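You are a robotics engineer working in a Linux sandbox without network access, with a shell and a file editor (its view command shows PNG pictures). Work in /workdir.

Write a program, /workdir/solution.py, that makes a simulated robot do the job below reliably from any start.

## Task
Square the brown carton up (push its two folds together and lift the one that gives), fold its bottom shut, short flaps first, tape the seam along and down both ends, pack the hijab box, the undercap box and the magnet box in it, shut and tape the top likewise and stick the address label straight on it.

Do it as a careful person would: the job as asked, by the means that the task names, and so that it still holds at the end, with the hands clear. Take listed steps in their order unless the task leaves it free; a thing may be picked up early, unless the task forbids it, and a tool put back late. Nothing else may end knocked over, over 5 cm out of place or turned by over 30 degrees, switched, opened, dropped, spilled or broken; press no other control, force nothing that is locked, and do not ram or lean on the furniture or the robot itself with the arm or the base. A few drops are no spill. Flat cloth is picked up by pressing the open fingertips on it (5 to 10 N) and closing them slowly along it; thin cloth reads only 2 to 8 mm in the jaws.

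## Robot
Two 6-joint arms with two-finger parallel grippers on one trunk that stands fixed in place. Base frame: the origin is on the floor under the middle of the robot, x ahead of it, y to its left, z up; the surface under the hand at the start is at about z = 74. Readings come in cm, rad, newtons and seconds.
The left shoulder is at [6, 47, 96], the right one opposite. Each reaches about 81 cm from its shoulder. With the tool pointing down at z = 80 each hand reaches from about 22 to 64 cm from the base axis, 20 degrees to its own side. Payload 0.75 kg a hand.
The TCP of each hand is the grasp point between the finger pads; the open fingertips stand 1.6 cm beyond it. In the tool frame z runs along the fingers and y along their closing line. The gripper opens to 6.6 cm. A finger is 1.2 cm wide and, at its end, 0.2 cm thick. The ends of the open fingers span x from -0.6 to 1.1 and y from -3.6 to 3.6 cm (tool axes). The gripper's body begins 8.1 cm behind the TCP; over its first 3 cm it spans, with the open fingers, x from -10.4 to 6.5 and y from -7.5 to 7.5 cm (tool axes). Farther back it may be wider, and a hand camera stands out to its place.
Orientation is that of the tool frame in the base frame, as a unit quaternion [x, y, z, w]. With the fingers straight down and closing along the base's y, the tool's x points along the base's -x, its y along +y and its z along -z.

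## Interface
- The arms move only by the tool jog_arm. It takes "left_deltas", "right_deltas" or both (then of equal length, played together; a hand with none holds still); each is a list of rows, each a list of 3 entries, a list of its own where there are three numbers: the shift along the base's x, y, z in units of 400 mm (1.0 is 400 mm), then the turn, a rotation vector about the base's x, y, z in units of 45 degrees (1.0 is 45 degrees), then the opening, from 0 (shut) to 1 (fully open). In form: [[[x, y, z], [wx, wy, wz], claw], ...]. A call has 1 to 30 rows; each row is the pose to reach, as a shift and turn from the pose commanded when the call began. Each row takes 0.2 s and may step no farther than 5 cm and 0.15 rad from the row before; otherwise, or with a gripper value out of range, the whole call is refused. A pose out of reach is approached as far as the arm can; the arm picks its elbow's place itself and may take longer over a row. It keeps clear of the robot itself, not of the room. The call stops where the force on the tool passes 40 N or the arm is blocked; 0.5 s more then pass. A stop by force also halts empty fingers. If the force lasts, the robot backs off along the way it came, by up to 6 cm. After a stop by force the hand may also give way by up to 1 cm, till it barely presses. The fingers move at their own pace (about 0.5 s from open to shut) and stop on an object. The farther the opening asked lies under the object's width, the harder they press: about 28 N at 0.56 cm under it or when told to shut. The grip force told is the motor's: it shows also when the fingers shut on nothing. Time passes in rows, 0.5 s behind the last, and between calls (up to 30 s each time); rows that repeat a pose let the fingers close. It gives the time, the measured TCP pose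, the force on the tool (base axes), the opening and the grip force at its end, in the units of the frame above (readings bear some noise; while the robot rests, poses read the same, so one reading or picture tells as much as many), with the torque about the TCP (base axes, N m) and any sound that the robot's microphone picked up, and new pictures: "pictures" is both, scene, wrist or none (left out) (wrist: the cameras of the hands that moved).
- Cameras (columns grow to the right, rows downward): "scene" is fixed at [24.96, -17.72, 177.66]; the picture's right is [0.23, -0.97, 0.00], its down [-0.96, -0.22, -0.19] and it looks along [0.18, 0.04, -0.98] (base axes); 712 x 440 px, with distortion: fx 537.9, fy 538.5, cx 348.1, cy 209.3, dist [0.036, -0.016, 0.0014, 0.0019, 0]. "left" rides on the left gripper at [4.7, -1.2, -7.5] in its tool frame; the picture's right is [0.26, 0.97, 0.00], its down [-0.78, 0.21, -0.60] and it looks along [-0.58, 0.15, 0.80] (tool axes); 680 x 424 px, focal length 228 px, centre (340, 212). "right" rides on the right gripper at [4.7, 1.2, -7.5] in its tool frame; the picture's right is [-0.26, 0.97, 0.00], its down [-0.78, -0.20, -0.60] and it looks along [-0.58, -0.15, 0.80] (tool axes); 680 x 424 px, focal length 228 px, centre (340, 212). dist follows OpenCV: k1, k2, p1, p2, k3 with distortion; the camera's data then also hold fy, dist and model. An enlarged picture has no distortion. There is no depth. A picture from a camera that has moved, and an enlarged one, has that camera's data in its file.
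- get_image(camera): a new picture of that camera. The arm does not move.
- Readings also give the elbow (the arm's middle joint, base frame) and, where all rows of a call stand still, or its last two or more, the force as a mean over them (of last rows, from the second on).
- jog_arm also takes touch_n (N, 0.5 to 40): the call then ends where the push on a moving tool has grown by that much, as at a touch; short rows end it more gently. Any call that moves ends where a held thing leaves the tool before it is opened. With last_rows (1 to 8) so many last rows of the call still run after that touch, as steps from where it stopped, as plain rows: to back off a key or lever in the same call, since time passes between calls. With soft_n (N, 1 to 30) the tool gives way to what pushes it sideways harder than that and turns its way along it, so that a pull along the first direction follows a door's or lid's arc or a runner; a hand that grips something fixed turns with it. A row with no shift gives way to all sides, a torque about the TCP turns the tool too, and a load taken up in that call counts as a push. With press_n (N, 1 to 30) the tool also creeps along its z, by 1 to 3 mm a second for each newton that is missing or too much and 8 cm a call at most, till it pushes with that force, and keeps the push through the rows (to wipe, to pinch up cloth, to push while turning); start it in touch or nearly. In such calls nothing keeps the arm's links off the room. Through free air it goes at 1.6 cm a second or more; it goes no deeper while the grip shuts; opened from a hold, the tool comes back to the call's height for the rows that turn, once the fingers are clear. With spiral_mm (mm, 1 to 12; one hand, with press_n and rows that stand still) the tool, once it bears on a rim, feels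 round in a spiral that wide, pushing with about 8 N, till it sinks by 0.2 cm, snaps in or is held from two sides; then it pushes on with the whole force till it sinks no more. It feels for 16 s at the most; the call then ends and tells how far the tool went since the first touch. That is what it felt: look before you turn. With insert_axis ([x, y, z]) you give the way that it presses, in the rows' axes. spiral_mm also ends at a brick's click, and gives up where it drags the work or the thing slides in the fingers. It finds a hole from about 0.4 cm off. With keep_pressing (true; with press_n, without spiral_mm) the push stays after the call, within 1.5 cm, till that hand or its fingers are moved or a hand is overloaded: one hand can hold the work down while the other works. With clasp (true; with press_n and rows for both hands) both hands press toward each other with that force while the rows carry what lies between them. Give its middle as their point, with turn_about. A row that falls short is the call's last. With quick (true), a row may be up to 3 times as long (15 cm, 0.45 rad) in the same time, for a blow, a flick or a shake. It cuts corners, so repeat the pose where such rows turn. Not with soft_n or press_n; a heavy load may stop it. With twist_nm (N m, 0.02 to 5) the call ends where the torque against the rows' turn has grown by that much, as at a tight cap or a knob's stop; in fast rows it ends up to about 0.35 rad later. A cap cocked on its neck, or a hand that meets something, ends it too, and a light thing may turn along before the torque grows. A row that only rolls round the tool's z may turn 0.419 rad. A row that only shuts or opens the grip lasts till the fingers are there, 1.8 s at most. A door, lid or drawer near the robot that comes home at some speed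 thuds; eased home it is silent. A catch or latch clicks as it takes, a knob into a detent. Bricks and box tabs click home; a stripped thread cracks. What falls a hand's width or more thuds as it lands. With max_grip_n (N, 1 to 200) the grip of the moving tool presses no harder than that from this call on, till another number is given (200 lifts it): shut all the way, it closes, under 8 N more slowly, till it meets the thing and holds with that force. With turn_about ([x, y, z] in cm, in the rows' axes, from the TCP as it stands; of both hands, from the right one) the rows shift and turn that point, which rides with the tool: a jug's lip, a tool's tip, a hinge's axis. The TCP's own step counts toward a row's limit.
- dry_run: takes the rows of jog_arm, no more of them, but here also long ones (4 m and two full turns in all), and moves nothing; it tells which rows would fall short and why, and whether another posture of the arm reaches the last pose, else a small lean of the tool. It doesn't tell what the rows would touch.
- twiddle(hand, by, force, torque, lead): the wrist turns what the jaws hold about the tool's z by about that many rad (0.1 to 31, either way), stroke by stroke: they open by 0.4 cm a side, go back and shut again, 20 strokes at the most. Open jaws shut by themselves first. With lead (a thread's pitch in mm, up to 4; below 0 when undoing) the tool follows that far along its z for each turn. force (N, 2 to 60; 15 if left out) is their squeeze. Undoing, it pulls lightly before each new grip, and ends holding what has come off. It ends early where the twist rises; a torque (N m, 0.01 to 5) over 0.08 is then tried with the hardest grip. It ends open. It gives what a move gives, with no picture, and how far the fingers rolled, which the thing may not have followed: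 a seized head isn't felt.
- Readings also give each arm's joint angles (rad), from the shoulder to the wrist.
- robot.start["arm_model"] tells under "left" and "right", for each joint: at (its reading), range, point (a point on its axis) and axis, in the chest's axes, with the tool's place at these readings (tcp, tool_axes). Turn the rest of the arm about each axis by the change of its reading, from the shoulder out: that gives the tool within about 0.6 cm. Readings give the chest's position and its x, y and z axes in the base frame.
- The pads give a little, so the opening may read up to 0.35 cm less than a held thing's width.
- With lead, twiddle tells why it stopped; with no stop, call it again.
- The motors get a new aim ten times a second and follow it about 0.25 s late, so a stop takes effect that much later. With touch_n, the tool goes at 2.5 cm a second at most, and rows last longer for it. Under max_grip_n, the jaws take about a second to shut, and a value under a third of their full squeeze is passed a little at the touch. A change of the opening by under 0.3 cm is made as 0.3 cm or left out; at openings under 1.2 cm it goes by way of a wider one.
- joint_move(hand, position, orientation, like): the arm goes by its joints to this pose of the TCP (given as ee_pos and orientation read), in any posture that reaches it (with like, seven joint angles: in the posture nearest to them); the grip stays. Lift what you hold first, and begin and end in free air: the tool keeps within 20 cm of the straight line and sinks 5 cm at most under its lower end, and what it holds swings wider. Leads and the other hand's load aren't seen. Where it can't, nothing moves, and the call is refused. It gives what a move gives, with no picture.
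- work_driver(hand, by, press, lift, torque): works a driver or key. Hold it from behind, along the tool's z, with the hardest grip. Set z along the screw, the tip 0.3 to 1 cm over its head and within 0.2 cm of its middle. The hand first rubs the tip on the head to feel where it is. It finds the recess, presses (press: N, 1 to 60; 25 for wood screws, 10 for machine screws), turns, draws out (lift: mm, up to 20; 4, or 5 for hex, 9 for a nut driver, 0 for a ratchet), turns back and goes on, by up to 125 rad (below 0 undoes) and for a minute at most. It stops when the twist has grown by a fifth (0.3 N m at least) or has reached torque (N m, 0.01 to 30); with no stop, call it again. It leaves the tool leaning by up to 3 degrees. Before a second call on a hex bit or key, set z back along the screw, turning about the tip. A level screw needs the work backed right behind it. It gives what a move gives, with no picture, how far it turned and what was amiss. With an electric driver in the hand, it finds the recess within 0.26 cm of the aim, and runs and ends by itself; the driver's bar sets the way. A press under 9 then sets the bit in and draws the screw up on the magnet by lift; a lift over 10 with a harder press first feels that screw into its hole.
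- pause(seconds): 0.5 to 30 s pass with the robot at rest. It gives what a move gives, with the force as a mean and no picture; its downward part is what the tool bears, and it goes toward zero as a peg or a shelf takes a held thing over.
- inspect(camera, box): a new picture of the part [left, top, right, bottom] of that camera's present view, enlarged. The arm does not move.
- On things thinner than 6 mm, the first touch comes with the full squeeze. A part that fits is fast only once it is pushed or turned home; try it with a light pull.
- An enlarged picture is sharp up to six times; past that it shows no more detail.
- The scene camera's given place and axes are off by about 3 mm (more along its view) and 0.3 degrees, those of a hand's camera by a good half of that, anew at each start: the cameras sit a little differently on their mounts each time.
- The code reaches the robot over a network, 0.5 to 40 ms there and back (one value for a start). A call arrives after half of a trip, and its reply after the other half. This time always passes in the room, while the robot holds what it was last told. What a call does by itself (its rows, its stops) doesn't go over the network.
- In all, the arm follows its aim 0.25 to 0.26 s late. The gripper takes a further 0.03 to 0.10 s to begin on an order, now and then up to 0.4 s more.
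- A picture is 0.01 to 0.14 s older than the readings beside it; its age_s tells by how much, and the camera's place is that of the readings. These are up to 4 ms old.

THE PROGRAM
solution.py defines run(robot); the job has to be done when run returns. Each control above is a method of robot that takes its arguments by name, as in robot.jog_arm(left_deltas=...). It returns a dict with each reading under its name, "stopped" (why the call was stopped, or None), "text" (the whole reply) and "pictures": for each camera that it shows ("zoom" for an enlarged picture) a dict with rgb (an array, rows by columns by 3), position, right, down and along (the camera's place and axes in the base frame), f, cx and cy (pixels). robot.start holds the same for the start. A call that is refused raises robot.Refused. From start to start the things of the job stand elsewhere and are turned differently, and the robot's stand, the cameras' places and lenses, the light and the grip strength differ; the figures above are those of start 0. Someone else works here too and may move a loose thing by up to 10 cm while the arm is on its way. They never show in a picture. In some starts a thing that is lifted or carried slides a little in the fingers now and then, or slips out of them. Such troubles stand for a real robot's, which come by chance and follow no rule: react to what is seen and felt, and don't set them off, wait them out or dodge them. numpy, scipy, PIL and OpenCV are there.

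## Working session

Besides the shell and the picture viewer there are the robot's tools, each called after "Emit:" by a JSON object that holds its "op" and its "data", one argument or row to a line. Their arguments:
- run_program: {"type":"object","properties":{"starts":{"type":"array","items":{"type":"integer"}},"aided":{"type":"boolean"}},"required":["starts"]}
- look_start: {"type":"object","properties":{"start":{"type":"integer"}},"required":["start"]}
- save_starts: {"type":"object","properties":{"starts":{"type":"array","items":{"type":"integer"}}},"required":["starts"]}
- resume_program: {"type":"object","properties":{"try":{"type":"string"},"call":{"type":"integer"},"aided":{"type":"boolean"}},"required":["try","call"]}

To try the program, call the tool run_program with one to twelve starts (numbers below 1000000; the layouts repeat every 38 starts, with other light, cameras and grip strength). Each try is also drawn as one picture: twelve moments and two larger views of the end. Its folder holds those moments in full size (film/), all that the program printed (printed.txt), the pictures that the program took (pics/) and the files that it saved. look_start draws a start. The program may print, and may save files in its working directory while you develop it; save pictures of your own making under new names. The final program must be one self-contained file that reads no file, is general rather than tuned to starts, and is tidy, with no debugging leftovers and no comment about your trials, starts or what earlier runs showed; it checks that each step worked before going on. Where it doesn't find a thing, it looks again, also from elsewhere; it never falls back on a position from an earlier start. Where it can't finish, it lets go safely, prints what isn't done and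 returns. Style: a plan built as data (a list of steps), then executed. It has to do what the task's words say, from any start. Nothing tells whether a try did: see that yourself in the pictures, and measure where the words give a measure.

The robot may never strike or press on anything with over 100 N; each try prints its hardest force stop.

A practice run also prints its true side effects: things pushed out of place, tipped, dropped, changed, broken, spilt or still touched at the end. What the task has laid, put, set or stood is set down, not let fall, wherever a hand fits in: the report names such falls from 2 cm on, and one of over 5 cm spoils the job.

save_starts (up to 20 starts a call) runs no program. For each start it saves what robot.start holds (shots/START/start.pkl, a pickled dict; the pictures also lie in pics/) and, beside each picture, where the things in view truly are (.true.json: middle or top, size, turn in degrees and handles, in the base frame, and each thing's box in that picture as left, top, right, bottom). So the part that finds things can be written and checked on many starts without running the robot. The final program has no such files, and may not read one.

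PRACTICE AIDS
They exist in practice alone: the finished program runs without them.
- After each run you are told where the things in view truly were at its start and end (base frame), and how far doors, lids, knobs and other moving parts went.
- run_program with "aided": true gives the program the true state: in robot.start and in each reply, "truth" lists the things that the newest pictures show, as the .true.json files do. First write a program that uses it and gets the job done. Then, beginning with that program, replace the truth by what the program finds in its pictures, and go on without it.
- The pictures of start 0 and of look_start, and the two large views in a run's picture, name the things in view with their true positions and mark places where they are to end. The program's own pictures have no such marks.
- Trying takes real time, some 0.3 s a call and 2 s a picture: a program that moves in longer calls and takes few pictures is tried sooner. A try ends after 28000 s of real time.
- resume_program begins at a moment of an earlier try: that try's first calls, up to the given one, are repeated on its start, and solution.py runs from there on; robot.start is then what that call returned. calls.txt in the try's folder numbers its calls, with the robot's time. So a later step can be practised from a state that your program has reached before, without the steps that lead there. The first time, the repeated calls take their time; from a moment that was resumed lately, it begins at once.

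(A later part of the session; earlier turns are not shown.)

```bash
cd /workdir/dev; cat kin.py lib0.py lib1.py
```

```text
import math, numpy as np
SH={'left':np.array([6,47,96.]),'right':np.array([6,-47,96.])}
SG={'left':-1,'right':1}
L1=math.hypot(30,6); A1=math.atan2(6,30); L2=30.0; L3=20.0
LO=np.array([-3.05,-1.81,0.035,-3.05,-1.83,-3.05]); HI=np.array([3.05,1.22,3.10,3.05,2.19,3.05])
def Rz(a): c,s=math.cos(a),math.sin(a); return np.array([[c,-s,0],[s,c,0],[0,0,1]])
def Ry(a): c,s=math.cos(a),math.sin(a); return np.array([[c,0,s],[0,1,0],[-s,0,c]])
def ik(h,p,R,near=None):
    w=np.asarray(p)-L3*R[:,2]-SH[h]; a=math.atan2(w[1],w[0]); r=math.hypot(w[0],w[1]); d=math.hypot(r,w[2])
    slack=L1+L2-d; d=min(d,L1+L2-1e-6)
    el=math.acos((d*d-L1*L1-L2*L2)/(2*L1*L2))
    q2=math.atan2(r,w[2])-math.atan2(L2*math.sin(el),L1+L2*math.cos(el))-A1; q4=el+A1
    M=(Rz(a)@Ry(q2+q4)).T@R; b=math.acos(np.clip(M[2,2],-1,1)); q5=math.atan2(M[1,2],M[0,2]); q7=math.atan2(M[2,1],-M[2,0])
    s=SG[h]; wrap=lambda x:(x+math.pi)%(2*math.pi)-math.pi
    sols=[np.array([s*a,q2,q4,s*q5,b,s*q7]),np.array([s*a,q2,q4,s*wrap(q5+math.pi),-b,s*wrap(q7+math.pi)])]
    if near is None: return sols[0],slack
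    for q in sols:
        for i in(3,5): q[i]=near[i]+wrap(q[i]-near[i])
    return min(sols,key=lambda q:np.abs(q-near).sum()),slack
def joints(r,h): return np.delete(np.array(r[h+'_joint angles']),2)
def links(h,q):
    R1=Rz(SG[h]*q[0]); e=SH[h]+R1@Ry(q[1])@[6,0,30]; return e,e+R1@Ry(q[1]+q[2])@[0,0,30]
def fk(h,q):
    s=SG[h]; R1=Rz(s*q[0]); e=SH[h]+R1@Ry(q[1])@[6,0,30]; R3=R1@Ry(q[1]+q[2]); w=e+R3@[0,0,30]
    R=R3@Rz(s*q[3])@Ry(q[4])@Rz(s*q[5]); return w+L3*R[:,2],R
def jac(h,q):
    """6x6 geometric jacobian at the TCP (cm, rad)"""
    s=SG[h]; R1=Rz(s*q[0]); e=SH[h]+R1@Ry(q[1])@[6,0,30]; R3=R1@Ry(q[1]+q[2]); w=e+R3@[0,0,30]
    R4=R3@Rz(s*q[3]); R5=R4@Ry(q[4]); p=w+L3*R5[:,2]
    ax=[s*R1[:,2],R1[:,1],R1[:,1],s*R3[:,2],R4[:,1],s*R5[:,2]]; at=[SH[h],SH[h],e,w,w,w]
    return np.array([np.r_[np.cross(a,p-o),a] for a,o in zip(ax,at)]).T
def branches(h,p,R):
    q,slack=ik(h,p,R); w=lambda x:(x+math.pi)%(2*math.pi)-math.pi
    return [q,np.array([q[0],q[1],q[2],w(q[3]+math.pi),-q[4],w(q[5]+math.pi)])]
def follow(h,poses,q):
    """joint path along the poses from posture q; returns path, margin to limits, least wrist bend, least slack"""
    Q=[];sl=99
    for p,R in poses:
        q,s=ik(h,p,R,q); Q.append(q); sl=min(sl,s)
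    Q=np.array(Q); return Q,min((Q-LO).min(),(HI-Q).min()),np.abs(Q[:,4]).min(),sl
import time, math, json
import numpy as np, cv2
from scipy.spatial.transform import Rotation as Rot, Slerp
np.set_printoptions(precision=2, suppress=True, linewidth=160)
X,Y,Z=np.eye(3)
def unit(v):
    v=np.asarray(v,float); return v/np.linalg.norm(v)
def rot(axis,deg): return Rot.from_rotvec(unit(axis)*math.radians(deg)).as_matrix()
def rv(R): return Rot.from_matrix(R).as_rotvec()
def frame(z,y):
    z=unit(z); y=np.asarray(y,float); y=unit(y-z*(y@z)); return np.column_stack([np.cross(y,z),y,z])
DOWN=frame(-Z,Y)
def V(*a): return np.array(a,float)

class Rob:
    def __init__(s,robot,cmd=None):
        s.r=robot; s.last=robot.start; s.cmd={}; s.grip={}
        for h in('left','right'):
            s.cmd[h]=s.pose(h); s.grip[h]=1.0 if s.last[h+'_opening']>6.4 else 0.0
        s.t0=time.time()
    def pose(s,h):
        return V(*s.last[h+'_ee_pos']),Rot.from_quat(s.last[h+'_orientation']).as_matrix()
    def force(s,h): return V(*s.last[h+'_contact_force'])
    def play(s,paths,speed=3.0,turn=0.12,hold=0,verbose=True,**kw):
        """paths: hand -> list of (p,R,grip); all the same length; None keeps."""
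        cur={h:(s.cmd[h][0],s.cmd[h][1],s.grip[h]) for h in paths}
        rows={h:[] for h in paths}
        n=len(next(iter(paths.values())))
        for i in range(n):
            tgt={}
            k=1
            for h in paths:
                w=list(paths[h][i])+[None]*3
                p=cur[h][0] if w[0] is None else V(*w[0]); R=cur[h][1] if w[1] is None else w[1]; g=cur[h][2] if w[2] is None else w[2]
                tgt[h]=(p,R,g)
                k=max(k,math.ceil(np.linalg.norm(p-cur[h][0])/speed-1e-6),math.ceil(np.linalg.norm(rv(R@cur[h][1].T))/turn-1e-6))
            for h in paths:
                p0,R0,g0=cur[h]; p,R,g=tgt[h]; d=rv(R@R0.T)
                for j in range(1,k+1):
                    rows[h].append((p0+(p-p0)*j/k,Rot.from_rotvec(d*j/k).as_matrix()@R0,g))
            cur=tgt
        for h in paths: rows[h]+= [rows[h][-1]]*hold
        N=len(next(iter(rows.values())))
        i=0
        while i<N:
            j=min(N,i+30)
            while any(np.linalg.norm(rv(rows[h][m][1]@s.cmd[h][1].T))>3.0 for h in paths for m in range(i,j)): j-=1
            a={h+'_deltas':[[list((p-s.cmd[h][0])/40),list(rv(R@s.cmd[h][1].T)/(math.pi/4)),float(g)] for p,R,g in rows[h][i:j]] for h in paths}
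            t=time.time()
            s.last=s.r.jog_arm(**a,**kw)
            for h in paths:
                s.cmd[h]=rows[h][j-1][:2]; s.grip[h]=rows[h][j-1][2]
            if s.last['stopped']:
                for h in paths: s.cmd[h]=s.pose(h)
            if verbose: s.report(paths,time.time()-t)
            if s.last['stopped']: return False
            i=j
        return True
    def report(s,hands,dt=0):
        for h in hands:
            p,R=s.pose(h)
            print(f"t={s.last['time']:.1f} ({dt:.1f}s) {h[0]} p={p} e={p-s.cmd[h][0]} eR={np.degrees(rv(R@s.cmd[h][1].T)).round(1)} F={s.force(h).round(1)} op={s.last[h+'_opening']}", (s.last['stopped'] or '')[:110], extra(s.last))
    def go(s,h,p=None,R=None,g=None,**kw): return s.play({h:[(p,R,g)]},**kw)
    def save(s,name='cmd.json'):
        json.dump({h:[s.cmd[h][0].tolist(),s.cmd[h][1].tolist(),s.grip[h]] for h in s.cmd},open(name,'w'))
    def load(s,name):
        d=json.load(open(name))
        for h in d: s.cmd[h]=(V(*d[h][0]),np.array(d[h][1])); s.grip[h]=d[h][2]
    def zoom(s,cam,pt,half):
        """zoom picture round a world point"""
        c=s.cams[cam] if hasattr(s,'cams') else None
KNOWN=('time','left_','right_','chest','left joints allow','right joints allow','stop')
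def extra(r):
    return ' | '.join(l for l in r['text'].split('\n') if l and not l.startswith(KNOWN))
def project(c,P):
    d=np.atleast_2d(P)-c['position']; z=d@c['along']; x=d@c['right']/z; y=d@c['down']/z
    if 'dist' in c:
        k1,k2,p1,p2,k3=c['dist']; r2=x*x+y*y; g=1+k1*r2+k2*r2**2+k3*r2**3
        x,y=x*g+2*p1*x*y+p2*(r2+2*x*x), y*g+p1*(r2+2*y*y)+2*p2*x*y
    return np.stack([c['cx']+c['f']*x,c['cy']+c.get('fy',c['f'])*y],-1)
def zoom_scene(robot,cam,pt,half):
    u,v=project(cam,V(*pt))[0]; r=cam['f']*half/((V(*pt)-cam['position'])@cam['along'])
    H,W=440,712
    box=[max(0,u-r*1.6),max(0,v-r),min(W,u+r*1.6),min(H,v+r)]
    return robot.inspect(camera='scene',box=[int(b) for b in box])
def truth(r,pre='brown'):
    for t in r.get('truth') or []:
        if pre in t['name']: print('   ',t['name'],{k:v for k,v in t.items() if k in('centre','yaw','tilt','now','top','foot_top_z')})
def walls(r):
    o=[]
    for t in r.get('truth') or []:
        if t['name']=='brown carton': o.append(f"C{t['centre']} yaw{t['yaw']} tilt{t['tilt']}")
        elif 'brown' in t['name'] and 'now' in t: o.append(''.join(w[0].upper() if i==0 else w[0] for i,w in enumerate(t['name'].split()[2:])) .replace('f','',0)+f"={t['now']:.0f}")
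    print('     ',' '.join(sorted(o)))
def lean(d,tilt,roll=0):
    """tool leaning its fingers toward d, natural roll (camera under)"""
    d=unit(d); z=-Z*math.cos(math.radians(tilt))+d*math.sin(math.radians(tilt))
    return frame(z,np.cross(Z,d))@rot(Z,roll)
def tip(p,R): return V(*p)-1.6*R[:,2]
def hd(deg): return V(math.cos(math.radians(deg)),math.sin(math.radians(deg)),0)
from kin import *
def T(r,name):
    for t in r.get('truth') or []:
        if t['name']==name: return t
def wall_angle(r):
    for t in r.get('truth') or []:
        if t['name'] in('brown carton left wall','brown carton right wall'): return t['now']
        if t['name']=='brown carton back wall': return 180-t['now']
CAM={'left':(V(4.7,-1.2,-7.5),V(.26,.97,0),V(-.78,.21,-.6),V(-.58,.15,.8)),'right':(V(4.7,1.2,-7.5),V(-.26,.97,0),V(-.78,-.2,-.6),V(-.58,-.15,.8))}
def wcam(b,h):
    p,R=b.pose(h); c=CAM[h]
    return dict(position=p+R@c[0],right=R@unit(c[1]),down=R@unit(c[2]),along=R@unit(c[3]),f=228.,cx=340.,cy=212.)
def zoom_wrist(b,h,pt,half):
    u,v=project(wcam(b,h),V(*pt))[0]
    return b.r.inspect(camera=h,box=[int(max(0,u-half*1.6)),int(max(0,v-half)),int(min(680,u+half*1.6)),int(min(424,v+half))])
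def look(b):
    r=b.r.get_image(camera='scene'); return r
def carton(r):
    t=T(r,'brown carton')
    if t: return V(*t['centre']),t['yaw'],t['tilt']
    t=T(r,'brown carton left wall')
    return None
def settle(b,hs,n=1):
    """hs: hand->target position; corrects the command by the measured error"""
    for _ in range(n):
        b.play({h:[(b.cmd[h][0]+np.clip(p-b.pose(h)[0],-1.5,1.5),None,None)] for h,p in hs.items()},verbose=False)
from lib0 import *
import pickle
DRAG=V(2.2,10,6,3.5,4,3)/1000; SAG=V(.5,-6,-3.5,0,0,0)/1000
LOG=[]
HANDS=('left','right'); STIFF=V(60,265,227,12,40,10)*100
class Bot:
    def __init__(s,robot):
        s.r=robot; s.last=robot.start; s.goal={}; s.cmd={}; s.grip={}; s.q={}; s.drag={}; s.bias={}; s.push={}; s.trim={}; s.point={h:0*Z for h in HANDS}; s.cargo={h:(0,0*Z) for h in HANDS}
        for h in HANDS:
            s.sync(h); s.grip[h]=min(1.,s.last[h+'_opening']/6.59)
        s.verbose=False
    def pose(s,h): return V(*s.last[h+'_ee_pos']),Rot.from_quat(s.last[h+'_orientation']).as_matrix()
    def tip(s,h): p,R=s.pose(h); return p+1.6*R[:,2]
    def force(s,h): return V(*s.last[h+'_contact_force'])
    def qm(s,h): return ik(h,*s.pose(h),joints(s.last,h))[0]
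    def sync(s,h):
        s.goal[h]=s.cmd[h]=s.pose(h); s.q[h]=s.qm(h); s.drag[h]=np.zeros(6); s.bias[h]=SAG.copy(); s.push[h]=np.zeros(3); s.trim[h]=np.zeros(6)
    def play(s,paths,speed=4.0,turn=0.12,hold=0,free=False,**kw):
        cur={h:(*s.goal[h],s.grip[h],s.push[h]) for h in paths}; rows={h:[] for h in paths}
        for i in range(len(next(iter(paths.values())))):
            tgt={}; k=1
            for h in paths:
                w=list(paths[h][i])+[None]*4
                tgt[h]=tuple(c if x is None else x for c,x in zip(cur[h],w))
                k=max(k,math.ceil(np.linalg.norm(tgt[h][0]-cur[h][0])/speed-1e-6),math.ceil(np.linalg.norm(rv(tgt[h][1]@cur[h][1].T))/turn-1e-6),math.ceil(np.linalg.norm(tgt[h][3]-cur[h][3])/2.5))
            for h in paths:
                p0,R0,g0,f0=cur[h]; p,R,g,f=tgt[h]; d=rv(R@R0.T)
                rows[h]+=[(p0+(p-p0)*j/k,Rot.from_rotvec(d*j/k).as_matrix()@R0,g,f0+(f-f0)*j/k) for j in range(1,k+1)]
            cur=tgt
        for h in paths: rows[h]+=[rows[h][-1]]*hold
        N=len(next(iter(rows.values()))); i=0
        while i<N:
            a={h:[] for h in paths}; base=dict(s.cmd); j=i
            while j<N and len(a[h])<27 and all(np.linalg.norm(rv(rows[h][j][1]@base[h][1].T))<2.8 for h in paths):
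                nxt={}
                for h in paths:
                    p,R,g,f=rows[h][j]; s.push[h]=f; q,slack=ik(h,p,R,s.q[h])
                    if slack<0 or (q<LO).any() or (q>HI).any(): s.warn(h,q,slack)
                    s.drag[h]=np.clip(s.drag[h]+(q-s.q[h])/.003,-1,1); s.q[h]=q
                    J=jac(h,q); W,at=s.cargo[h]; wr=np.r_[f+W*Z,np.cross(R@s.point[h],f)+np.cross(R@at,W*Z)]; t=s.trim[h]+J@(DRAG*(1+W/12)*s.drag[h]+s.bias[h]+J.T@wr/STIFF)
                    nxt[h]=(p+t[:3],Rot.from_rotvec(t[3:]).as_matrix()@R); s.goal[h]=(p,R); s.grip[h]=g
                k=max(max(math.ceil(np.linalg.norm(nxt[h][0]-s.cmd[h][0])/4.9),math.ceil(np.linalg.norm(rv(nxt[h][1]@s.cmd[h][1].T))/.148),1) for h in paths)
                for h in paths:
                    p0,R0=s.cmd[h]; d=rv(nxt[h][1]@R0.T)
                    for m in range(1,k+1):
                        p=p0+(nxt[h][0]-p0)*m/k; R=Rot.from_rotvec(d*m/k).as_matrix()@R0
                        a[h].append([((p-base[h][0])/40).tolist(),(rv(R@base[h][1].T)/(math.pi/4)).tolist(),float(s.grip[h])])
                    s.cmd[h]=nxt[h]
                j+=1
            s.last=s.r.jog_arm(**{h+'_deltas':a[h] for h in paths},**kw); i=j
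            LOG.append({h:(s.cmd[h],s.goal[h],s.pose(h),joints(s.last,h),s.drag[h].copy(),s.force(h),V(*s.last[h+'_moment'])) for h in paths})
            if 'out of reach' in s.last['text']:
                print('   REACH',extra(s.last)[:200])
                for h in paths: s.sync(h)
                return False
            if s.last['stopped']:
                print('   STOP',s.last['stopped'][:150])
                for h in HANDS: s.sync(h)
                return False
            if s.verbose: s.report(paths)
        if free:
            for h in paths:
                p,R=s.pose(h); s.trim[h]=s.trim[h]+.8*np.r_[np.clip(s.goal[h][0]-p,-1.5,1.5),np.clip(rv(s.goal[h][1]@R.T),-.06,.06)]
        return True
    def warn(s,h,q,slack):
        if getattr(s,'_w',None)!=s.last['time']: print('   WARN',h,q,round(slack,1)); s._w=s.last['time']
    def go(s,h,p=None,R=None,g=None,f=None,**kw): return s.play({h:[(p,R,g,f)]},**kw)
    def by(s,h,d,**kw): return s.go(h,s.goal[h][0]+d,**kw)
    def settle(s,*hs,n=1):
        for _ in range(n): s.play({h:[()] for h in hs or HANDS},free=True)
    def exact(s,h,axis=Z,tol=.06,n=8):
        for _ in range(n):
            e=s.err(h)@axis
            if abs(e)<tol: return True
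            eq=np.r_[np.linalg.solve(jac(h,s.q[h])[:3,:3],e*axis),0,0,0]
            flip=(eq*s.drag[h]<0)&(np.abs(eq)>.001)
            s.drag[h]=np.where(flip,np.sign(eq)*.5,s.drag[h]); s.bias[h]=s.bias[h]+eq
            s.play({h:[()]})
        return False
    def err(s,h): p,R=s.pose(h); return s.goal[h][0]-p+(s.goal[h][1]-R)@s.point[h]
    def report(s,hands=HANDS):
        for h in hands:
            p,R=s.pose(h)
            print(f"t={s.last['time']:.0f} {h[0]} p={p.round(1)} e={s.err(h).round(1)} eR={np.degrees(rv(s.goal[h][1]@R.T)).round(0)} F={s.force(h).round(0)} op={s.last[h+'_opening']}",extra(s.last))
    def save(s,name='state.pkl'): pickle.dump((s.goal,s.cmd,s.grip,s.q,s.drag,s.bias,s.push),open(name,'wb'))
    def load(s,name): s.goal,s.cmd,s.grip,s.q,s.drag,s.bias,s.push=(pickle.load(open(name,"rb"))+(s.push,))[:7]

def low(R,g):
    o=[1.6*R[:,2]+s*g*3.3*R[:,1] for s in(1,-1)]
    return 1.6*R[:,2] if abs(R[2,1])<.05 else min(o,key=lambda v:v[2])
def cart(r):
    t=T(r,'brown carton')
    if t: c=V(*t['centre']); c[2]=74; return c,t['yaw']
    t=T(r,'brown carton back wall'); a=t['axis']; yaw=math.degrees(math.atan2(a[1],a[0]))%180; yaw=(yaw-90) if yaw<90 else yaw-270
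    c=V(*t['pivot'])-26*hd(yaw); c[2]=74; return c,yaw
def drag(b,to,yaw2):
    b.play({'left':[(V(30,30,100),DOWN)],'right':[(V(28,-50,100),DOWN,1)]})
    c,yaw=cart(look(b)); m=c+7.5*hd(yaw); m2=to+7.5*hd(yaw2)
    R=lean(hd(yaw+180),0); R2=lean(hd(yaw2+180),0)
    b.play({'right':[(m+9*Z,R,1),(m+5*Z,R,1)]},free=True); b.go('right',m+2.2*Z,speed=.8)
    b.go('right',m2+2.2*Z,R2,speed=1,turn=.05); F=b.force('right'); b.by('right',8*Z)
    b.go('right',V(28,-50,100),DOWN); return look(b)

def aim(h,eye,target,upv=Z):
    """tool pose that puts the hand camera at eye, looking at target, camera under the fingers"""
    a=unit(target-eye); rt=unit(np.cross(upv,a)); c=CAM[h]
    Ct=np.column_stack([unit(c[1]),np.cross(unit(c[3]),unit(c[1])),unit(c[3])]); R=np.column_stack([rt,np.cross(a,rt),a])@Ct.T
    R=Rot.from_matrix(R).as_matrix(); return eye-R@c[0],R
```

```bash
cd /workdir/dev; cat x_open.py x_flap.py x_gun.py x_work.py
```

```text
from lib1 import *
def rep(b,tag):
      r=look(b); t=T(r,'brown carton')
      print(tag,f"a={wall_angle(r)} t{t and t['tilt']} c={t and t['centre']} F{b.force('right').round(0)} e={b.err('right').round(1)}"); return r
def square(b,tops=(135,)):
  r=drag(b,V(41,-13,74),-90)
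  for rh in[.88,.8,.96,.88]:
    c,yaw=cart(r); u=hd(yaw); n=np.cross(Z,u); A=c-11*u-1*n; C=c+26*u-1*n
    RL=lean(u,36,-90); RR=lean(-u,20,90); a=A-1*u-low(RL,0); cc=C+1.2*u-low(RR,.6)
    b.play({'left':[(a+7*Z,RL,0),(a+1.5*Z,RL,0)],'right':[(cc+7*Z,RR,.6),(cc+1.5*Z,RR,.6)]},free=True)
    b.settle()
    b.play({h:[(b.goal[h][0]-2.1*Z,None,None)] for h in HANDS},speed=.6)
    pL=b.pose('left')[0]; pR=b.pose('right')[0]
    b.play({'left':[(pL-.3*Z,)],'right':[(pR+rh*Z,)]},speed=.7)
    for k in range(3): b.by('right',-.65*u); b.exact('right')
    b.by('right',-1.8*u,speed=.7)
    rep(b,'push'); C0=b.pose('right')[0]; B=C0-15*u-.52*Z
    arc=lambda th,pre: B+(15-pre)*(u*math.cos(math.radians(th))+Z*math.sin(math.radians(th)))
    b.go('right',arc(14,1.8),speed=.6)
    b.go('right',arc(14,0)-4*u,speed=.6); r=rep(b,'ramp')
    if wall_angle(r)>5: break
    b.play({'left':[(pL+.5*Z,),(pL-1*u+8*Z,)],'right':[(pR+1*Z,),(pR+1*u+8*Z,)]},speed=1.5); r=look(b)
  b.play({'right':[(arc(th,pre)-.5*u,) for th,pre in((25,2.8),(40,2.2),(60,1.4),(75,1.3),(86,1.3))]},speed=1.2)
  b.play({'left':[(b.goal['left'][0]-2*u+1*Z,),(b.goal['left'][0]-14*u+14*Z,)]})
  b.play({'right':[(arc(t,1.3),) for t in range(95,134,4)]+[(arc(134,1.2),)]},speed=1.5); rep(b,134)
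  b.last=b.r.pause(seconds=30); rep(b,'held')
  b.play({'right':[(arc(t,0),) for t in range(130,89,-10)]+[(arc(85,-1.5),),(arc(80,-6),)]},speed=1.5)
  rep(b,'free'); b.last=b.r.pause(seconds=20)
  home(b); return rep(b,'free')
def home(b):
    b.play({'left':[(V(28,25,104),lean(-Y,30),.6)],'right':[(V(28,-42,104),lean(Y,10),.6)]})
def parts(r):
    o={}
    for t in r.get('truth') or []:
        if t['name'].startswith('brown'): o[t['name'][13:] or 'front wall']=t
    return o
def show(r,tag=''):
    p=parts(r); print(tag,' '.join(f"{''.join(w[0] for w in k.split())}={t['now']:.0f}" for k,t in sorted(p.items()) if 'now' in t),[(k[0],t['centre']) for k,t in p.items() if k.endswith('wall')][:2],[(t['yaw'],t['tilt']) for k,t in p.items() if k=='front wall'])
def clasp(m,u,ph,pre,t0=25,off=0):
    """both hands' poses round the middle m"""
    o={}
    for h,d in(('left',u),('right',-u)):
        R=rot(-u,ph)@lean(d,90-t0*math.cos(math.radians(ph))); o[h]=(m-(11.35-pre)*d-1.6*R[:,2],R,1)
    return o
def both(b,ws,**kw): return b.play({h:[w[h] for w in ws] for h in HANDS},**kw)
def standup(b,r,to):
    c,yaw=cart(r); u=hd(yaw); m=c+7.85*Z
    both(b,[clasp(m+14*Z,u,0,-6),clasp(m,u,0,-2)],free=True); b.settle()
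    both(b,[clasp(m,u,0,1.8)],speed=1); b.report()
    hi=V(*to[:2],74+16.3)
    both(b,[clasp(m+8*Z,u,0,1.8),clasp(hi,-Y,0,1.8)],speed=2); show(look(b),'lift')
    both(b,[clasp(hi,-Y,ph,1.8) for ph in range(10,91,10)]); show(look(b),'turned'); b.report()
    lo=V(*to[:2],74+12.5)
    both(b,[clasp(lo,-Y,90,1.8)],speed=1); b.report()
    both(b,[clasp(lo,-Y,90,-3)],speed=1.5); show(look(b),'let go')
    both(b,[clasp(lo+14*Z,-Y,0,-8)])
from x_open import *
def sc(d): return math.sin(math.radians(d)),math.cos(math.radians(d))
def standing(r):
    """centre (z=74) and axis u (pointing right) of a standing carton"""
    p=parts(r); cs=[]; u=None
    for k,t in p.items():
        if k.endswith('flap') and 'axis' in t:
            a=V(*t['axis']); a[2]=0; a=unit(a)
            u=a if k.split()[0] in('front','back') else np.cross(a,Z)
            u=u*np.sign(-u[1]); break
    if 'inside' in p: c=V(*p['inside']['top'])
    else:
        for a,b_ in(('left','right'),('front','back')):
            l=[[V(*t['pivot']) for k,t in p.items() if k.startswith(s) and k.endswith('flap')] for s in(a,b_)]
            if l[0] and l[1]: c=(l[0][0]+l[1][0])/2
    c[2]=74; return c,u
def short(c,u,zh,th,r=5.3,clear=.3):
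    o={}
    for h,d in(('left',u),('right',-u)):
        s,k=sc(th); tip=c+(zh-74)*Z-11.1*d+r*(s*d+k*Z)+clear*(-k*d+s*Z)
        R=lean(d,np.interp(th,[0,85,135,160],[50,42,18,12])); o[h]=(tip-1.6*R[:,2],R,0)
    return o
def up(w,d): return {h:(w[h][0]+d,)+tuple(w[h][1:]) for h in w}
def long_(c,u,zh,th,r=5.5,clear=.5):
    o={}; n=np.cross(Z,u)
    for h,d,e,roll in(('left',u,n,-90),('right',-u,-n,90)):
        s,k=sc(th); tip=c+(zh-74)*Z-7.7*e+r*(s*e+k*Z)+(-k*e*clear+s*Z*.1)
        R=lean(d+.3*e*np.interp(th,[0,90],[1,.3]),42,roll); o[h]=(tip-1.6*R[:,2],R,0)
    return o
def crease_pose(c,u,zh,inw,upw,g=1,tilt=20,off=3):
    o={}; n=np.cross(Z,u); R=lean(n,tilt)
    for h,d in(('left',u),('right',-u)):
        o[h]=(c+(zh-74+upw)*Z+(inw-11.1)*d+off*n-1.6*R[:,2],R,g)
    return o
def crease(b,c,u,zh,angle=150):
    P=lambda *a,**k: crease_pose(c,u,zh,*a,**k)
    both(b,[P(-7,11),P(-7,6)],free=True); b.settle()
    both(b,[P(-3.4,5.5),P(-1,4.5),P(1,2.7),P(1.6,.5),P(1.4,-3.4)],speed=1.5); show(look(b),'down'); b.report()
    w={h:.55+(zh-b.tip(h)[2])*math.tan(math.radians(180-angle)) for h in HANDS}; print(w)
    both(b,[{h:P(w[h]/2-.2,-3.4,(6.6+(w[h]-6.6)*k)/6.6)[h] for h in HANDS} for k in(.3,.6,1)],hold=4); show(look(b),'pinch'); b.report()
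    b.last=b.r.pause(seconds=12); show(look(b),'held')
    both(b,[P(1.2,-3.4,1)],hold=2); both(b,[P(1.2,2,1),P(-6,11,1)],speed=2); show(look(b),'free')
def fold_long(b,c,u,zh):
    both(b,[up(long_(c,u,zh,-20),6*Z),long_(c,u,zh,-20)],free=True); b.settle()
    for a,e in((-10,30),(40,70),(80,100)):
        both(b,[long_(c,u,zh,t) for t in range(a,e+1,10)],speed=1.5); show(look(b),e); print(b.err('left').round(1),b.err('right').round(1))
    b.last=b.r.pause(seconds=15); show(look(b),'held')
    both(b,[long_(c,u,zh,t) for t in range(80,29,-10)],speed=1.5); show(look(b),'back')
from x_flap import *
ROLLER=V(14.2,-5.0,0); 
def gframe(yaw): return np.column_stack([hd(yaw),hd(yaw+90),Z])
def hold_in_gun(tilt,a=-5): return V(a,-1.8,-.3),lean(X,tilt)
def use_frame(u,beta):
    """gun upright, travelling along -u; beta>0 tips its top toward the travel"""
    n=np.cross(Z,u); return rot(n,-beta)@np.column_stack([-Z,u,-n])
def tool_at(roller,Rg,hold,ROLLER=ROLLER): return roller+Rg@(hold[0]-ROLLER),Rg@hold[1]
def swing(b,h,p,R,n=12,**kw):
    q0=b.q[h]; q1=ik(h,p,R)[0]
    return b.play({h:[fk(h,q0+(q1-q0)*k/n) for k in range(1,n+1)]},**kw)
def gun(r):
    t=T(r,'red tape gun'); return t and (t['centre'],t['yaw'],t['tilt'],t.get('handles'))
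def take_gun(b,G,yaw,H):
    Rg=gframe(yaw); p=G+Rg@H[0]; R=Rg@H[1]
    b.play({'right':[(p+14*Z,R,1),(p+5*Z,R,1)]},free=True); b.settle('right')
    b.go('right',p,R,speed=1.5); b.settle('right'); b.report(['right'])
    b.go('right',g=0,hold=4,max_grip_n=200); b.report(['right']); print(b.last['right_gripper_force'])
    b.go('right',p+4*Z,speed=1); b.report(['right']); print(gun(b.r.get_image(camera='right')))
    b.go('right',p+24*Z-6*X,speed=2)
def hold_flaps(b,c,u,zt,s=-6,F=10):
    R=lean(u,45); p=c+s*u+(zt-74)*Z-1.6*R[:,2]
    b.play({'left':[(p+11*Z-6*u,R,1),(p+7*Z,R,1)]},free=True); b.settle('left')
    b.go('left',p,f=-F*Z,speed=1); b.report(['left'])
def roller_now(b,H):
    p,R=b.pose('right'); Rg=R@H[1].T; return p+Rg@(ROLLER-H[0])
def carry(b,H,ws,**kw):
    """ws: roller place, gun frame, push"""
    o=[]
    for q,Rg,f in ws:
        p,R=tool_at(q,Rg,H); o.append((p,R,None,f))
    return b.play({'right':o},**kw)

def roller_true(r,n):
    t=T(r,'red tape gun')
    if not t: return None
    c=V(*t['centre']); d=unit(c-V(*t['handles'][0])); w=unit(-n+d*(d@n)); a=rot(w,-10.9)@d; l=np.cross(w,a)
    return c+14.2*a-5*l,a
def local(c,u,zt,p): n=np.cross(Z,u); return V((p-c)@u,(p-c)@n,p[2]-zt).round(1)
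def gstate(b,H,zt,tag=''):
    r=look(b); c,u=standing(r); n=np.cross(Z,u); rt=roller_true(r,n) or roller_true(b.r.get_image(camera='right'),n); p=parts(r)
    print(tag,'fk',local(c,u,zt,roller_now(b,H)),'true',rt and local(c,u,zt,rt[0]),'beta',rt and round(math.degrees(math.asin(rt[1]@u))),rt and round(math.degrees(math.asin(rt[1]@n))),'F',b.force('right').round(0),'c',c[:2],round(math.degrees(math.atan2(u[1],u[0]))),[round(t['now']) for k,t in p.items() if k.split()[0] in('front','back') and k.endswith('flap')],extra(b.last))
    return r
from x_gun import *
O=0*Z
def cl(m,u,ph,gap=0,F=0,t0=8):
    o={}
    for h,d in(('left',u),('right',-u)):
        R=rot(-u,ph)@lean(d,90-t0*math.cos(math.radians(ph))); o[h]=(m-(11.35+gap)*d-1.6*R[:,2],R,1,F*d)
    return o
def standup(b,c,u,to,u2):
    m=c+8.3*Z
    both(b,[cl(m+14*Z,u,0,6),cl(m,u,0,2)],free=True); b.settle()
    both(b,[cl(m,u,0),cl(m,u,0,F=6)],speed=1); b.report()
    hi=to+17*Z
    both(b,[cl(m+8*Z,u,0,F=6),cl(hi,u2,0,F=6)],speed=2); show(look(b),'lift')
    both(b,[cl(hi,u2,ph,F=6) for ph in range(10,91,10)]); show(look(b),'turned')
    lo=to+12.5*Z
    both(b,[cl(lo,u2,90,F=6)],speed=1); b.report()
    both(b,[cl(lo,u2,90),cl(lo,u2,90,3)],speed=1); show(look(b),'let go')
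    both(b,[cl(lo+15*Z,u2,0,9,t0=40)])
def crease(b,c,u,zh,angle=147):
    n=np.cross(Z,u)
    def P(inw,upw,F=0,Fz=0,g=1):
        o=crease_pose(c,u,zh,inw,upw,g); return {h:o[h]+(F*d-Fz*Z,) for h,d in(('left',u),('right',-u))}
    both(b,[P(-7,10),P(-7,6)],free=True); b.settle()
    both(b,[P(-4.5,5.7),P(-3.4,5.5,2),P(-1,4.5,2,2),P(1,2.7,1,3),P(1.6,.5,0,3),P(1.4,-2.8,0,3)],speed=1.5); show(look(b),'down'); b.report()
    w={h:.55+(zh-b.tip(h)[2]+.4)*math.tan(math.radians(180-angle)) for h in HANDS}
    both(b,[{h:P(w[h]/2-.2,-2.8,0,2,(6.6+(w[h]-6.6)*k)/6.6)[h] for h in HANDS} for k in(.3,.6,1)],hold=4); show(look(b),'pinch'); b.report()
    b.last=b.r.pause(seconds=10)
    both(b,[P(1.2,-2.8)],hold=2); both(b,[P(1.2,2),P(-5,11)],speed=2); show(look(b),'free')
def long2(c,u,zh,th,F=0,r=5.5):
    o={}; n=np.cross(Z,u); s,k=sc(th)
    for h,e,head,roll,tl in(('left',-n,-10,-90,48),('right',n,115,90,35)):
        tip=c+(zh-74)*Z-7.7*e+r*(s*e+k*Z)+(-k*e*.5+s*Z*.15)
        R=lean(rot(Z,head)@u,tl,roll); o[h]=(tip-1.6*R[:,2],R,0,F*(k*e-s*Z))
    return o
def fold_long(b,c,u,zh):
    both(b,[up(long2(c,u,zh,-20),4.5*Z),long2(c,u,zh,-20)],free=True); b.settle()
    for a,e in((0,30),(40,70),(80,90)):
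        both(b,[long2(c,u,zh,t,3.5) for t in range(a,e+1,10)],speed=1.5); show(look(b),e); print(b.err('left').round(1),b.err('right').round(1))
    b.last=b.r.pause(seconds=10)
    both(b,[long2(c,u,zh,t) for t in range(80,29,-10)],speed=1.5); show(look(b),'back')
    both(b,[up(long2(c,u,zh,20),4*Z)]); home(b)
def flipped(tilt=14,a=-3.7): return V(a,-1.8,-.3),lean(X,tilt,180)
def swingq(b,h,q1,n=14,**kw):
    q0=b.q[h]; return b.play({h:[fk(h,q0+(q1-q0)*k/n) for k in range(1,n+1)]},**kw)
def take_gun2(b,G,yaw,H):
    Rg=gframe(yaw); p=G+Rg@H[0]; R=Rg@H[1]
    q=ik('right',p+14*Z,R)[0]; print(q,ik('right',p,R,q)); swingq(b,'right',q)
    b.play({'right':[(p-6*R[:,2],R,.8)]},free=True); b.settle('right')
    b.go('right',p,R,speed=1.5); b.settle('right')
    b.go('right',g=0,hold=4,max_grip_n=200); b.report(['right'])
    b.go('right',p+4*Z,f=4*Z,speed=1); b.report(['right']); print(gun(look(b)))
    b.go('right',p+26*Z-8*X,speed=2)

def staged(b,h,q1,**kw):
    """roll first, then the arm, last the wrist bend"""
    q=b.q[h].copy(); qa=q.copy(); qa[5]=q1[5]+q1[3]; ok=swingq(b,h,qa,n=10,**kw)
    qb=q1.copy(); qb[4]=.6; qb[3]=0; qb[5]=qa[5]; qb[2]=min(qb[2],1.9); ok=ok and swingq(b,h,qb,n=8,**kw)
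    return ok
def give(b,h,d):
    J=jac(h,b.q[h])[:3]; return d@(J/STIFF)@J.T@d
def shove(b,poses,F0,Fmax,tol=.7,tries=3,**kw):
    """poses: list of hand->(p,R,g,dir); the push along dir grows till the hand keeps up"""
    F={h:F0 for h in poses[0]}
    for w in poses:
        for k in range(tries):
            if not b.play({h:[w[h][:3]+(F[h]*w[h][3],)] for h in w},**kw): return False
            lag={h:b.err(h)@w[h][3] for h in w}
            print('  ',{h[0]:(round(F[h],1),round(lag[h],1)) for h in w},end='')
            for h in w: F[h]=np.clip(F[h]+np.clip(.7*lag[h]/give(b,h,w[h][3]),-2.5,2.5),0,Fmax)
            if max(lag.values())<tol: break
        print()
    return True
def long2(c,u,zh,th,F=0,r=5.6):
    o={}; n=np.cross(Z,u); s,k=sc(th)
    for h,e,head,roll,tl,s0 in(('left',-n,-30,-90,46,1.5),('right',n,115,90,35,0)):
        tip=c+(zh-74)*Z-7.7*e+r*(s*e+k*Z)+(-k*e*.6+s*Z*.15)+s0*u
        R=lean(rot(Z,head)@u,tl,roll); o[h]=(tip-1.6*R[:,2],R,0,F*(k*e-s*Z))
    return o
def fold_long(b,c,u,zh):
    both(b,[up(long2(c,u,zh,-20),4.5*Z),long2(c,u,zh,-20)],free=True); b.settle()
    both(b,[long2(c,u,zh,-3)],speed=1.5)
    shove(b,[long2(c,u,zh,t,1) for t in(12,26,40,55,70,82,90)],4.5,10,speed=1.5); show(look(b),90)
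    b.last=b.r.pause(seconds=10)
    both(b,[long2(c,u,zh,t) for t in range(80,29,-10)],speed=1.5); show(look(b),'back')
    both(b,[up(long2(c,u,zh,20),4*Z)]); home(b)
def posture(h,poses):
    """the posture at the first pose from which the whole run of poses is best followed"""
    P=[poses[0]]
    for (p0,R0),(p,R) in zip(poses,poses[1:]):
        d=rv(R@R0.T); k=max(1,math.ceil(max(np.linalg.norm(p-p0)/3,np.linalg.norm(d)/.1)))
        P+=[(p0+(p-p0)*j/k,Rot.from_rotvec(d*j/k).as_matrix()@R0) for j in range(1,k+1)]
    o=[]
    for q in branches(h,*P[0]):
        Q,m,w,s=follow(h,P,q); o.append((min((Q-LO)[:,3:].min(),(HI-Q)[:,3:].min(),.6)-.05*np.abs(Q[:,3]).mean(),Q[0],m,w,s))
    o=max(o,key=lambda x:x[0]); print('   posture',h,o[1].round(1),f'm{o[2]:.2f} w{o[3]:.2f} s{o[4]:.0f}'); return o[1]
def jline(h,qs,step=4.,turn=.13):
    out=[]
    for a,e in zip(qs,qs[1:]):
        S=[fk(h,a+(e-a)*k/20) for k in range(21)]
        k=max(1,math.ceil(20*max(max(np.linalg.norm(y[0]-x[0])/step,np.linalg.norm(rv(y[1]@x[1].T))/turn) for x,y in zip(S,S[1:]))))
        out+=[fk(h,a+(e-a)*j/k) for j in range(1,k+1)]
    return out
def route(q0,q1):
    if q0[4]*q1[4]>0: return [q0,q1]
    a=q0.copy(); a[[3,5]]=q1[[3,5]] if q0[4]>0 else q0[[3,5]]; a[4]=math.copysign(.35,q0[4]); e=a.copy(); e[4]=-a[4]
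    a[:3]=e[:3]=q0[:3] if q0[4]>0 else q1[:3]
    return [q0,a,e,q1]
def transit(b,qs,g={},turn=.13):
    L={h:jline(h,route(b.q[h],q),turn=turn) for h,q in qs.items()}; n=max(map(len,L.values()))
    ok=b.play({h:[l[min(i,len(l)-1)]+(g.get(h),0*Z) for i in range(n)] for h,l in L.items()},speed=4.5,turn=.14,free=True)
    for h,q in qs.items():
        if np.abs(joints(b.last,h)-q).max()>.3: print('   BRANCH',h,joints(b.last,h),q)
    return ok
def begin(b,ws): return transit(b,{h:posture(h,[w[h][:2] for w in ws]) for h in ws[0]},{h:ws[0][h][2] for h in ws[0]})
def home(b):
    transit(b,{'left':ik('left',V(28,25,104),lean(-Y,30))[0],'right':ik('right',V(28,-42,104),lean(Y,10))[0]})
def standup(b,c,u,to,u2):
    m=c+8.3*Z; hi=to+17*Z; lo=to+12.5*Z
    A=[cl(m+16*Z,u,0,7),cl(m,u,0,2)]; B=[cl(m+8*Z,u,0,F=6),cl(hi,u2,0,F=6)]; C=[cl(hi,u2,ph,F=6) for ph in range(10,91,10)]
    begin(b,A+B+C); both(b,A[1:],free=True); b.settle()
    both(b,[cl(m,u,0),cl(m,u,0,F=6)],speed=1)
    both(b,B,speed=2); show(look(b),'lift')
    both(b,C); show(look(b),'turned')
    both(b,[cl(lo,u2,90,F=6)],speed=1)
    both(b,[cl(lo,u2,90),cl(lo,u2,90,3)],speed=1); show(look(b),'let go')
    both(b,[cl(lo+18*Z,u2,90,7)]); home(b)
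def glide(b,routes,g={},turn=.13):
    L={h:jline(h,qs,turn=turn) for h,qs in routes.items()}; n=max(map(len,L.values()))
    return b.play({h:[l[min(i,len(l)-1)]+(g.get(h),0*Z) for i in range(n)] for h,l in L.items()},speed=4.5,turn=.14,free=True)
def transit(b,qs,g={},turn=.13):
    R={h:route(b.q[h],q) for h,q in qs.items()}; cross=[h for h in R if len(R[h])>2]
    if cross: glide(b,{h:R[h][:2] for h in cross},g,turn)
    for h in cross:
        p,M=fk(h,R[h][2]); b.last=b.r.joint_move(hand=h,position=p.tolist(),orientation=Rot.from_matrix(M).as_quat().tolist(),like=np.insert(R[h][2],2,0).tolist()); b.sync(h); b.cmd[h]=b.goal[h]=(p,M)
    ok=glide(b,{h:[b.q[h],q] for h,q in qs.items()},g,turn)
    for h,q in qs.items():
        if np.abs(joints(b.last,h)-q).max()>.3: print('   BRANCH',h,joints(b.last,h),q)
    return ok
def hold1(b,c,u,zt,s=-6,F=10):
    R=lean(u,45); p=c+s*u+(zt-74)*Z-1.6*R[:,2]
    begin(b,[{'left':(p+12*Z-5*u,R,1)},{'left':(p,R,1)}]); b.go('left',p+7*Z,R,free=True); b.settle('left')
    b.go('left',p+1.5*Z,f=-4*Z,speed=1.5); b.go('left',p,f=-F*Z,speed=1); b.report(['left'])
def hold2(b,c,u,zt,s=-3,F=10):
    n=np.cross(Z,u); R=lean(rot(Z,-55)@u,50); p=c+s*u+5.9*n+(zt-74)*Z-1.6*R[:,2]
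    b.play({'left':[(b.goal['left'][0]+1*Z,None,None,0*Z),(b.goal['left'][0]+5*Z-3*u,None,0),(p+5*Z-6*u+2*n,R),(p+3*Z,R)]},free=True); b.settle('left')
    b.go('left',p,f=-F*Z,speed=1); b.report(['left'])
READY=V(.1,-.35,2.0)
def route(q0,q1):
    if q0[4]*q1[4]>0: return [q0,q1]
    k=q1 if q0[4]>0 else q0
    a=np.r_[READY,k[3],math.copysign(.3,q0[4]),k[5]]; e=a.copy(); e[4]=-a[4]
    return [q0,a,e,q1]
def view_wall(b,h,c,d,zt):
    n=np.cross(Z,d); p,R=aim(h,c+29*d+(zt-70)*Z,c+11*d+(zt-78)*Z); begin(b,[{h:(p+8*Z,R,1)}]); b.go(h,p,R); zoom_wrist(b,h,c+11*d+(zt-78)*Z,100)
def armed(b,H):
    b.point['right']=H[1].T@(ROLLER-H[0]); b.cargo['right']=(4.5,H[1].T@(V(2,0,0)-H[0])); b.bias['right']=SAG.copy()
def taper(b,H,c,u,zt,off):
    n=np.cross(Z,u)
    def W(s,z,be,fu=0,fz=0): return (c+(s-off[0])*u-off[1]*n+(zt-74+z-off[2])*Z,use_frame(u,be),fu*u+fz*Z)
    def mv(tag,*ws,**kw):
        carry(b,H,[W(*w) for w in ws],speed=1.2,turn=.06,**kw); print('e',local(0*Z,u,0,b.err('right')),end=' '); r=gstate(b,H,zt,tag); return r
    return mv
def shift(b,c,u,to,u2,z):
    m=c+(z-74)*Z; m2=to+(z-74)*Z; a0=math.degrees(math.atan2(u[1],u[0])); a1=math.degrees(math.atan2(u2[1],u2[0]))
    A=[cl(m+17*Z,u,0,6,t0=25),cl(m+2*Z,u,0,4),cl(m,u,0,2)]; B=[cl(m+(m2-m)*k/6+1.5*Z,hd(a0+(a1-a0)*k/6),0,F=5) for k in range(7)]
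    E=[cl(m2,u2,0),cl(m2,u2,0,3),cl(m2+18*Z,u2,0,5,t0=25)]
    begin(b,A+B+E); both(b,A[1:],free=True); b.settle()
    both(b,[cl(m,u,0),cl(m,u,0,F=5)],speed=1)
    both(b,B,speed=2,turn=.08); show(look(b),'moved'); both(b,[cl(m2-.3*Z,u2,0,F=5)],speed=1)
    both(b,E[:2],speed=1); both(b,E[2:]); home(b); show(look(b),'set')
def tape_pass(b,H,c,u,zt,off,bn=-45,bf=62,F=6):
    n=np.cross(Z,u); off=off.copy()
    def W(s,z,be,fu=0,fz=0): return (c+(s-off[0])*u-off[1]*n+(zt-74+z-off[2])*Z,use_frame(u,be),fu*u+fz*Z)
    def mv(tag,*ws,**kw):
        ok=carry(b,H,[W(*w) for w in ws],speed=1.2,turn=.06,**kw); e=local(0*Z,u,0,b.err('right')); print('e',e,end=' '); gstate(b,H,zt,tag)
        b.trim['right'][:3]+=.7*e[1]*n; return e
    mv('near',(16.5,-5.5,bn)); b.settle('right',n=2)
    e=mv('press',(12.5,-5.5,bn),(12.5,-5.5,bn,-F)); off[0]+=e[0]; b.trim['right'][:3]+=0*u
    e=mv('up',(12.5,-3,bn,-F)); b.trim['right'][2]+=.7*e[2]
    e=mv('up',(12.5,-.6,bn,-F,1))
    mv('over',(12.5,.5,bn,-3,1),(12.2,1.8,bn+10,-1,1),(10.8,2.2,-20))
    e=mv('land',(10.3,1.2,-10,0,-3),(10,1.2,0,0,-F)); off[2]+=e[2]
    mv('top',(5,1.2,10,-1,-F-1)); mv('top',(1,1.2,10,-1,-F-1))
    hold2(b,c,u,zt)
    mv('top2',(-5,1.2,25,-1,-F)); e=mv('top2',(-9.8,1.2,45,-1,-F)); b.trim['right'][:3]+=.7*e[0]*u
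    mv('edge',(-11.2,1.2,50,-1,-3),(-12.4,.9,bf-5,0,-1),(-12.8,0,bf,0,0))
    e=mv('wall',(-12.5,-.8,bf,2,0),(-12.5,-1.2,bf,F,0)); off[0]+=e[0]
    mv('down',(-12.5,-5.5,bf,F,-1))
    for be in(50,42,34):
        mv(f'cut{be}',(-12.5,-5.5,be,F,0))
        if 'snap' in b.last['text']: break
    mv('off',(-12.5,-5.5,45),(-15,-5,45),(-15,4,35))

SIG=V(15,250,140,6,15,5)
def feel(b,h,way='read',full=False):
    q=b.qm(h); J=jac(h,q); R=b.pose(h)[1]; W,at=b.cargo[h]
    if way=='read': tau=J.T@np.r_[b.force(h),100*V(*b.last[h+'_moment'])]
    else: tau=STIFF*(q-ik(h,*b.cmd[h],q)[0]+SAG)
    tau=tau+STIFF*DRAG*b.drag[h]+J.T@np.r_[W*Z,np.cross(R@at,W*Z)]
    r=R@b.point[h]; A=(J[:3]+np.cross(J[3:].T,r).T).T
    F=np.linalg.lstsq(A/SIG[:,None],tau/SIG,rcond=None)[0]
    return (F,tau-A@F) if full else F
```

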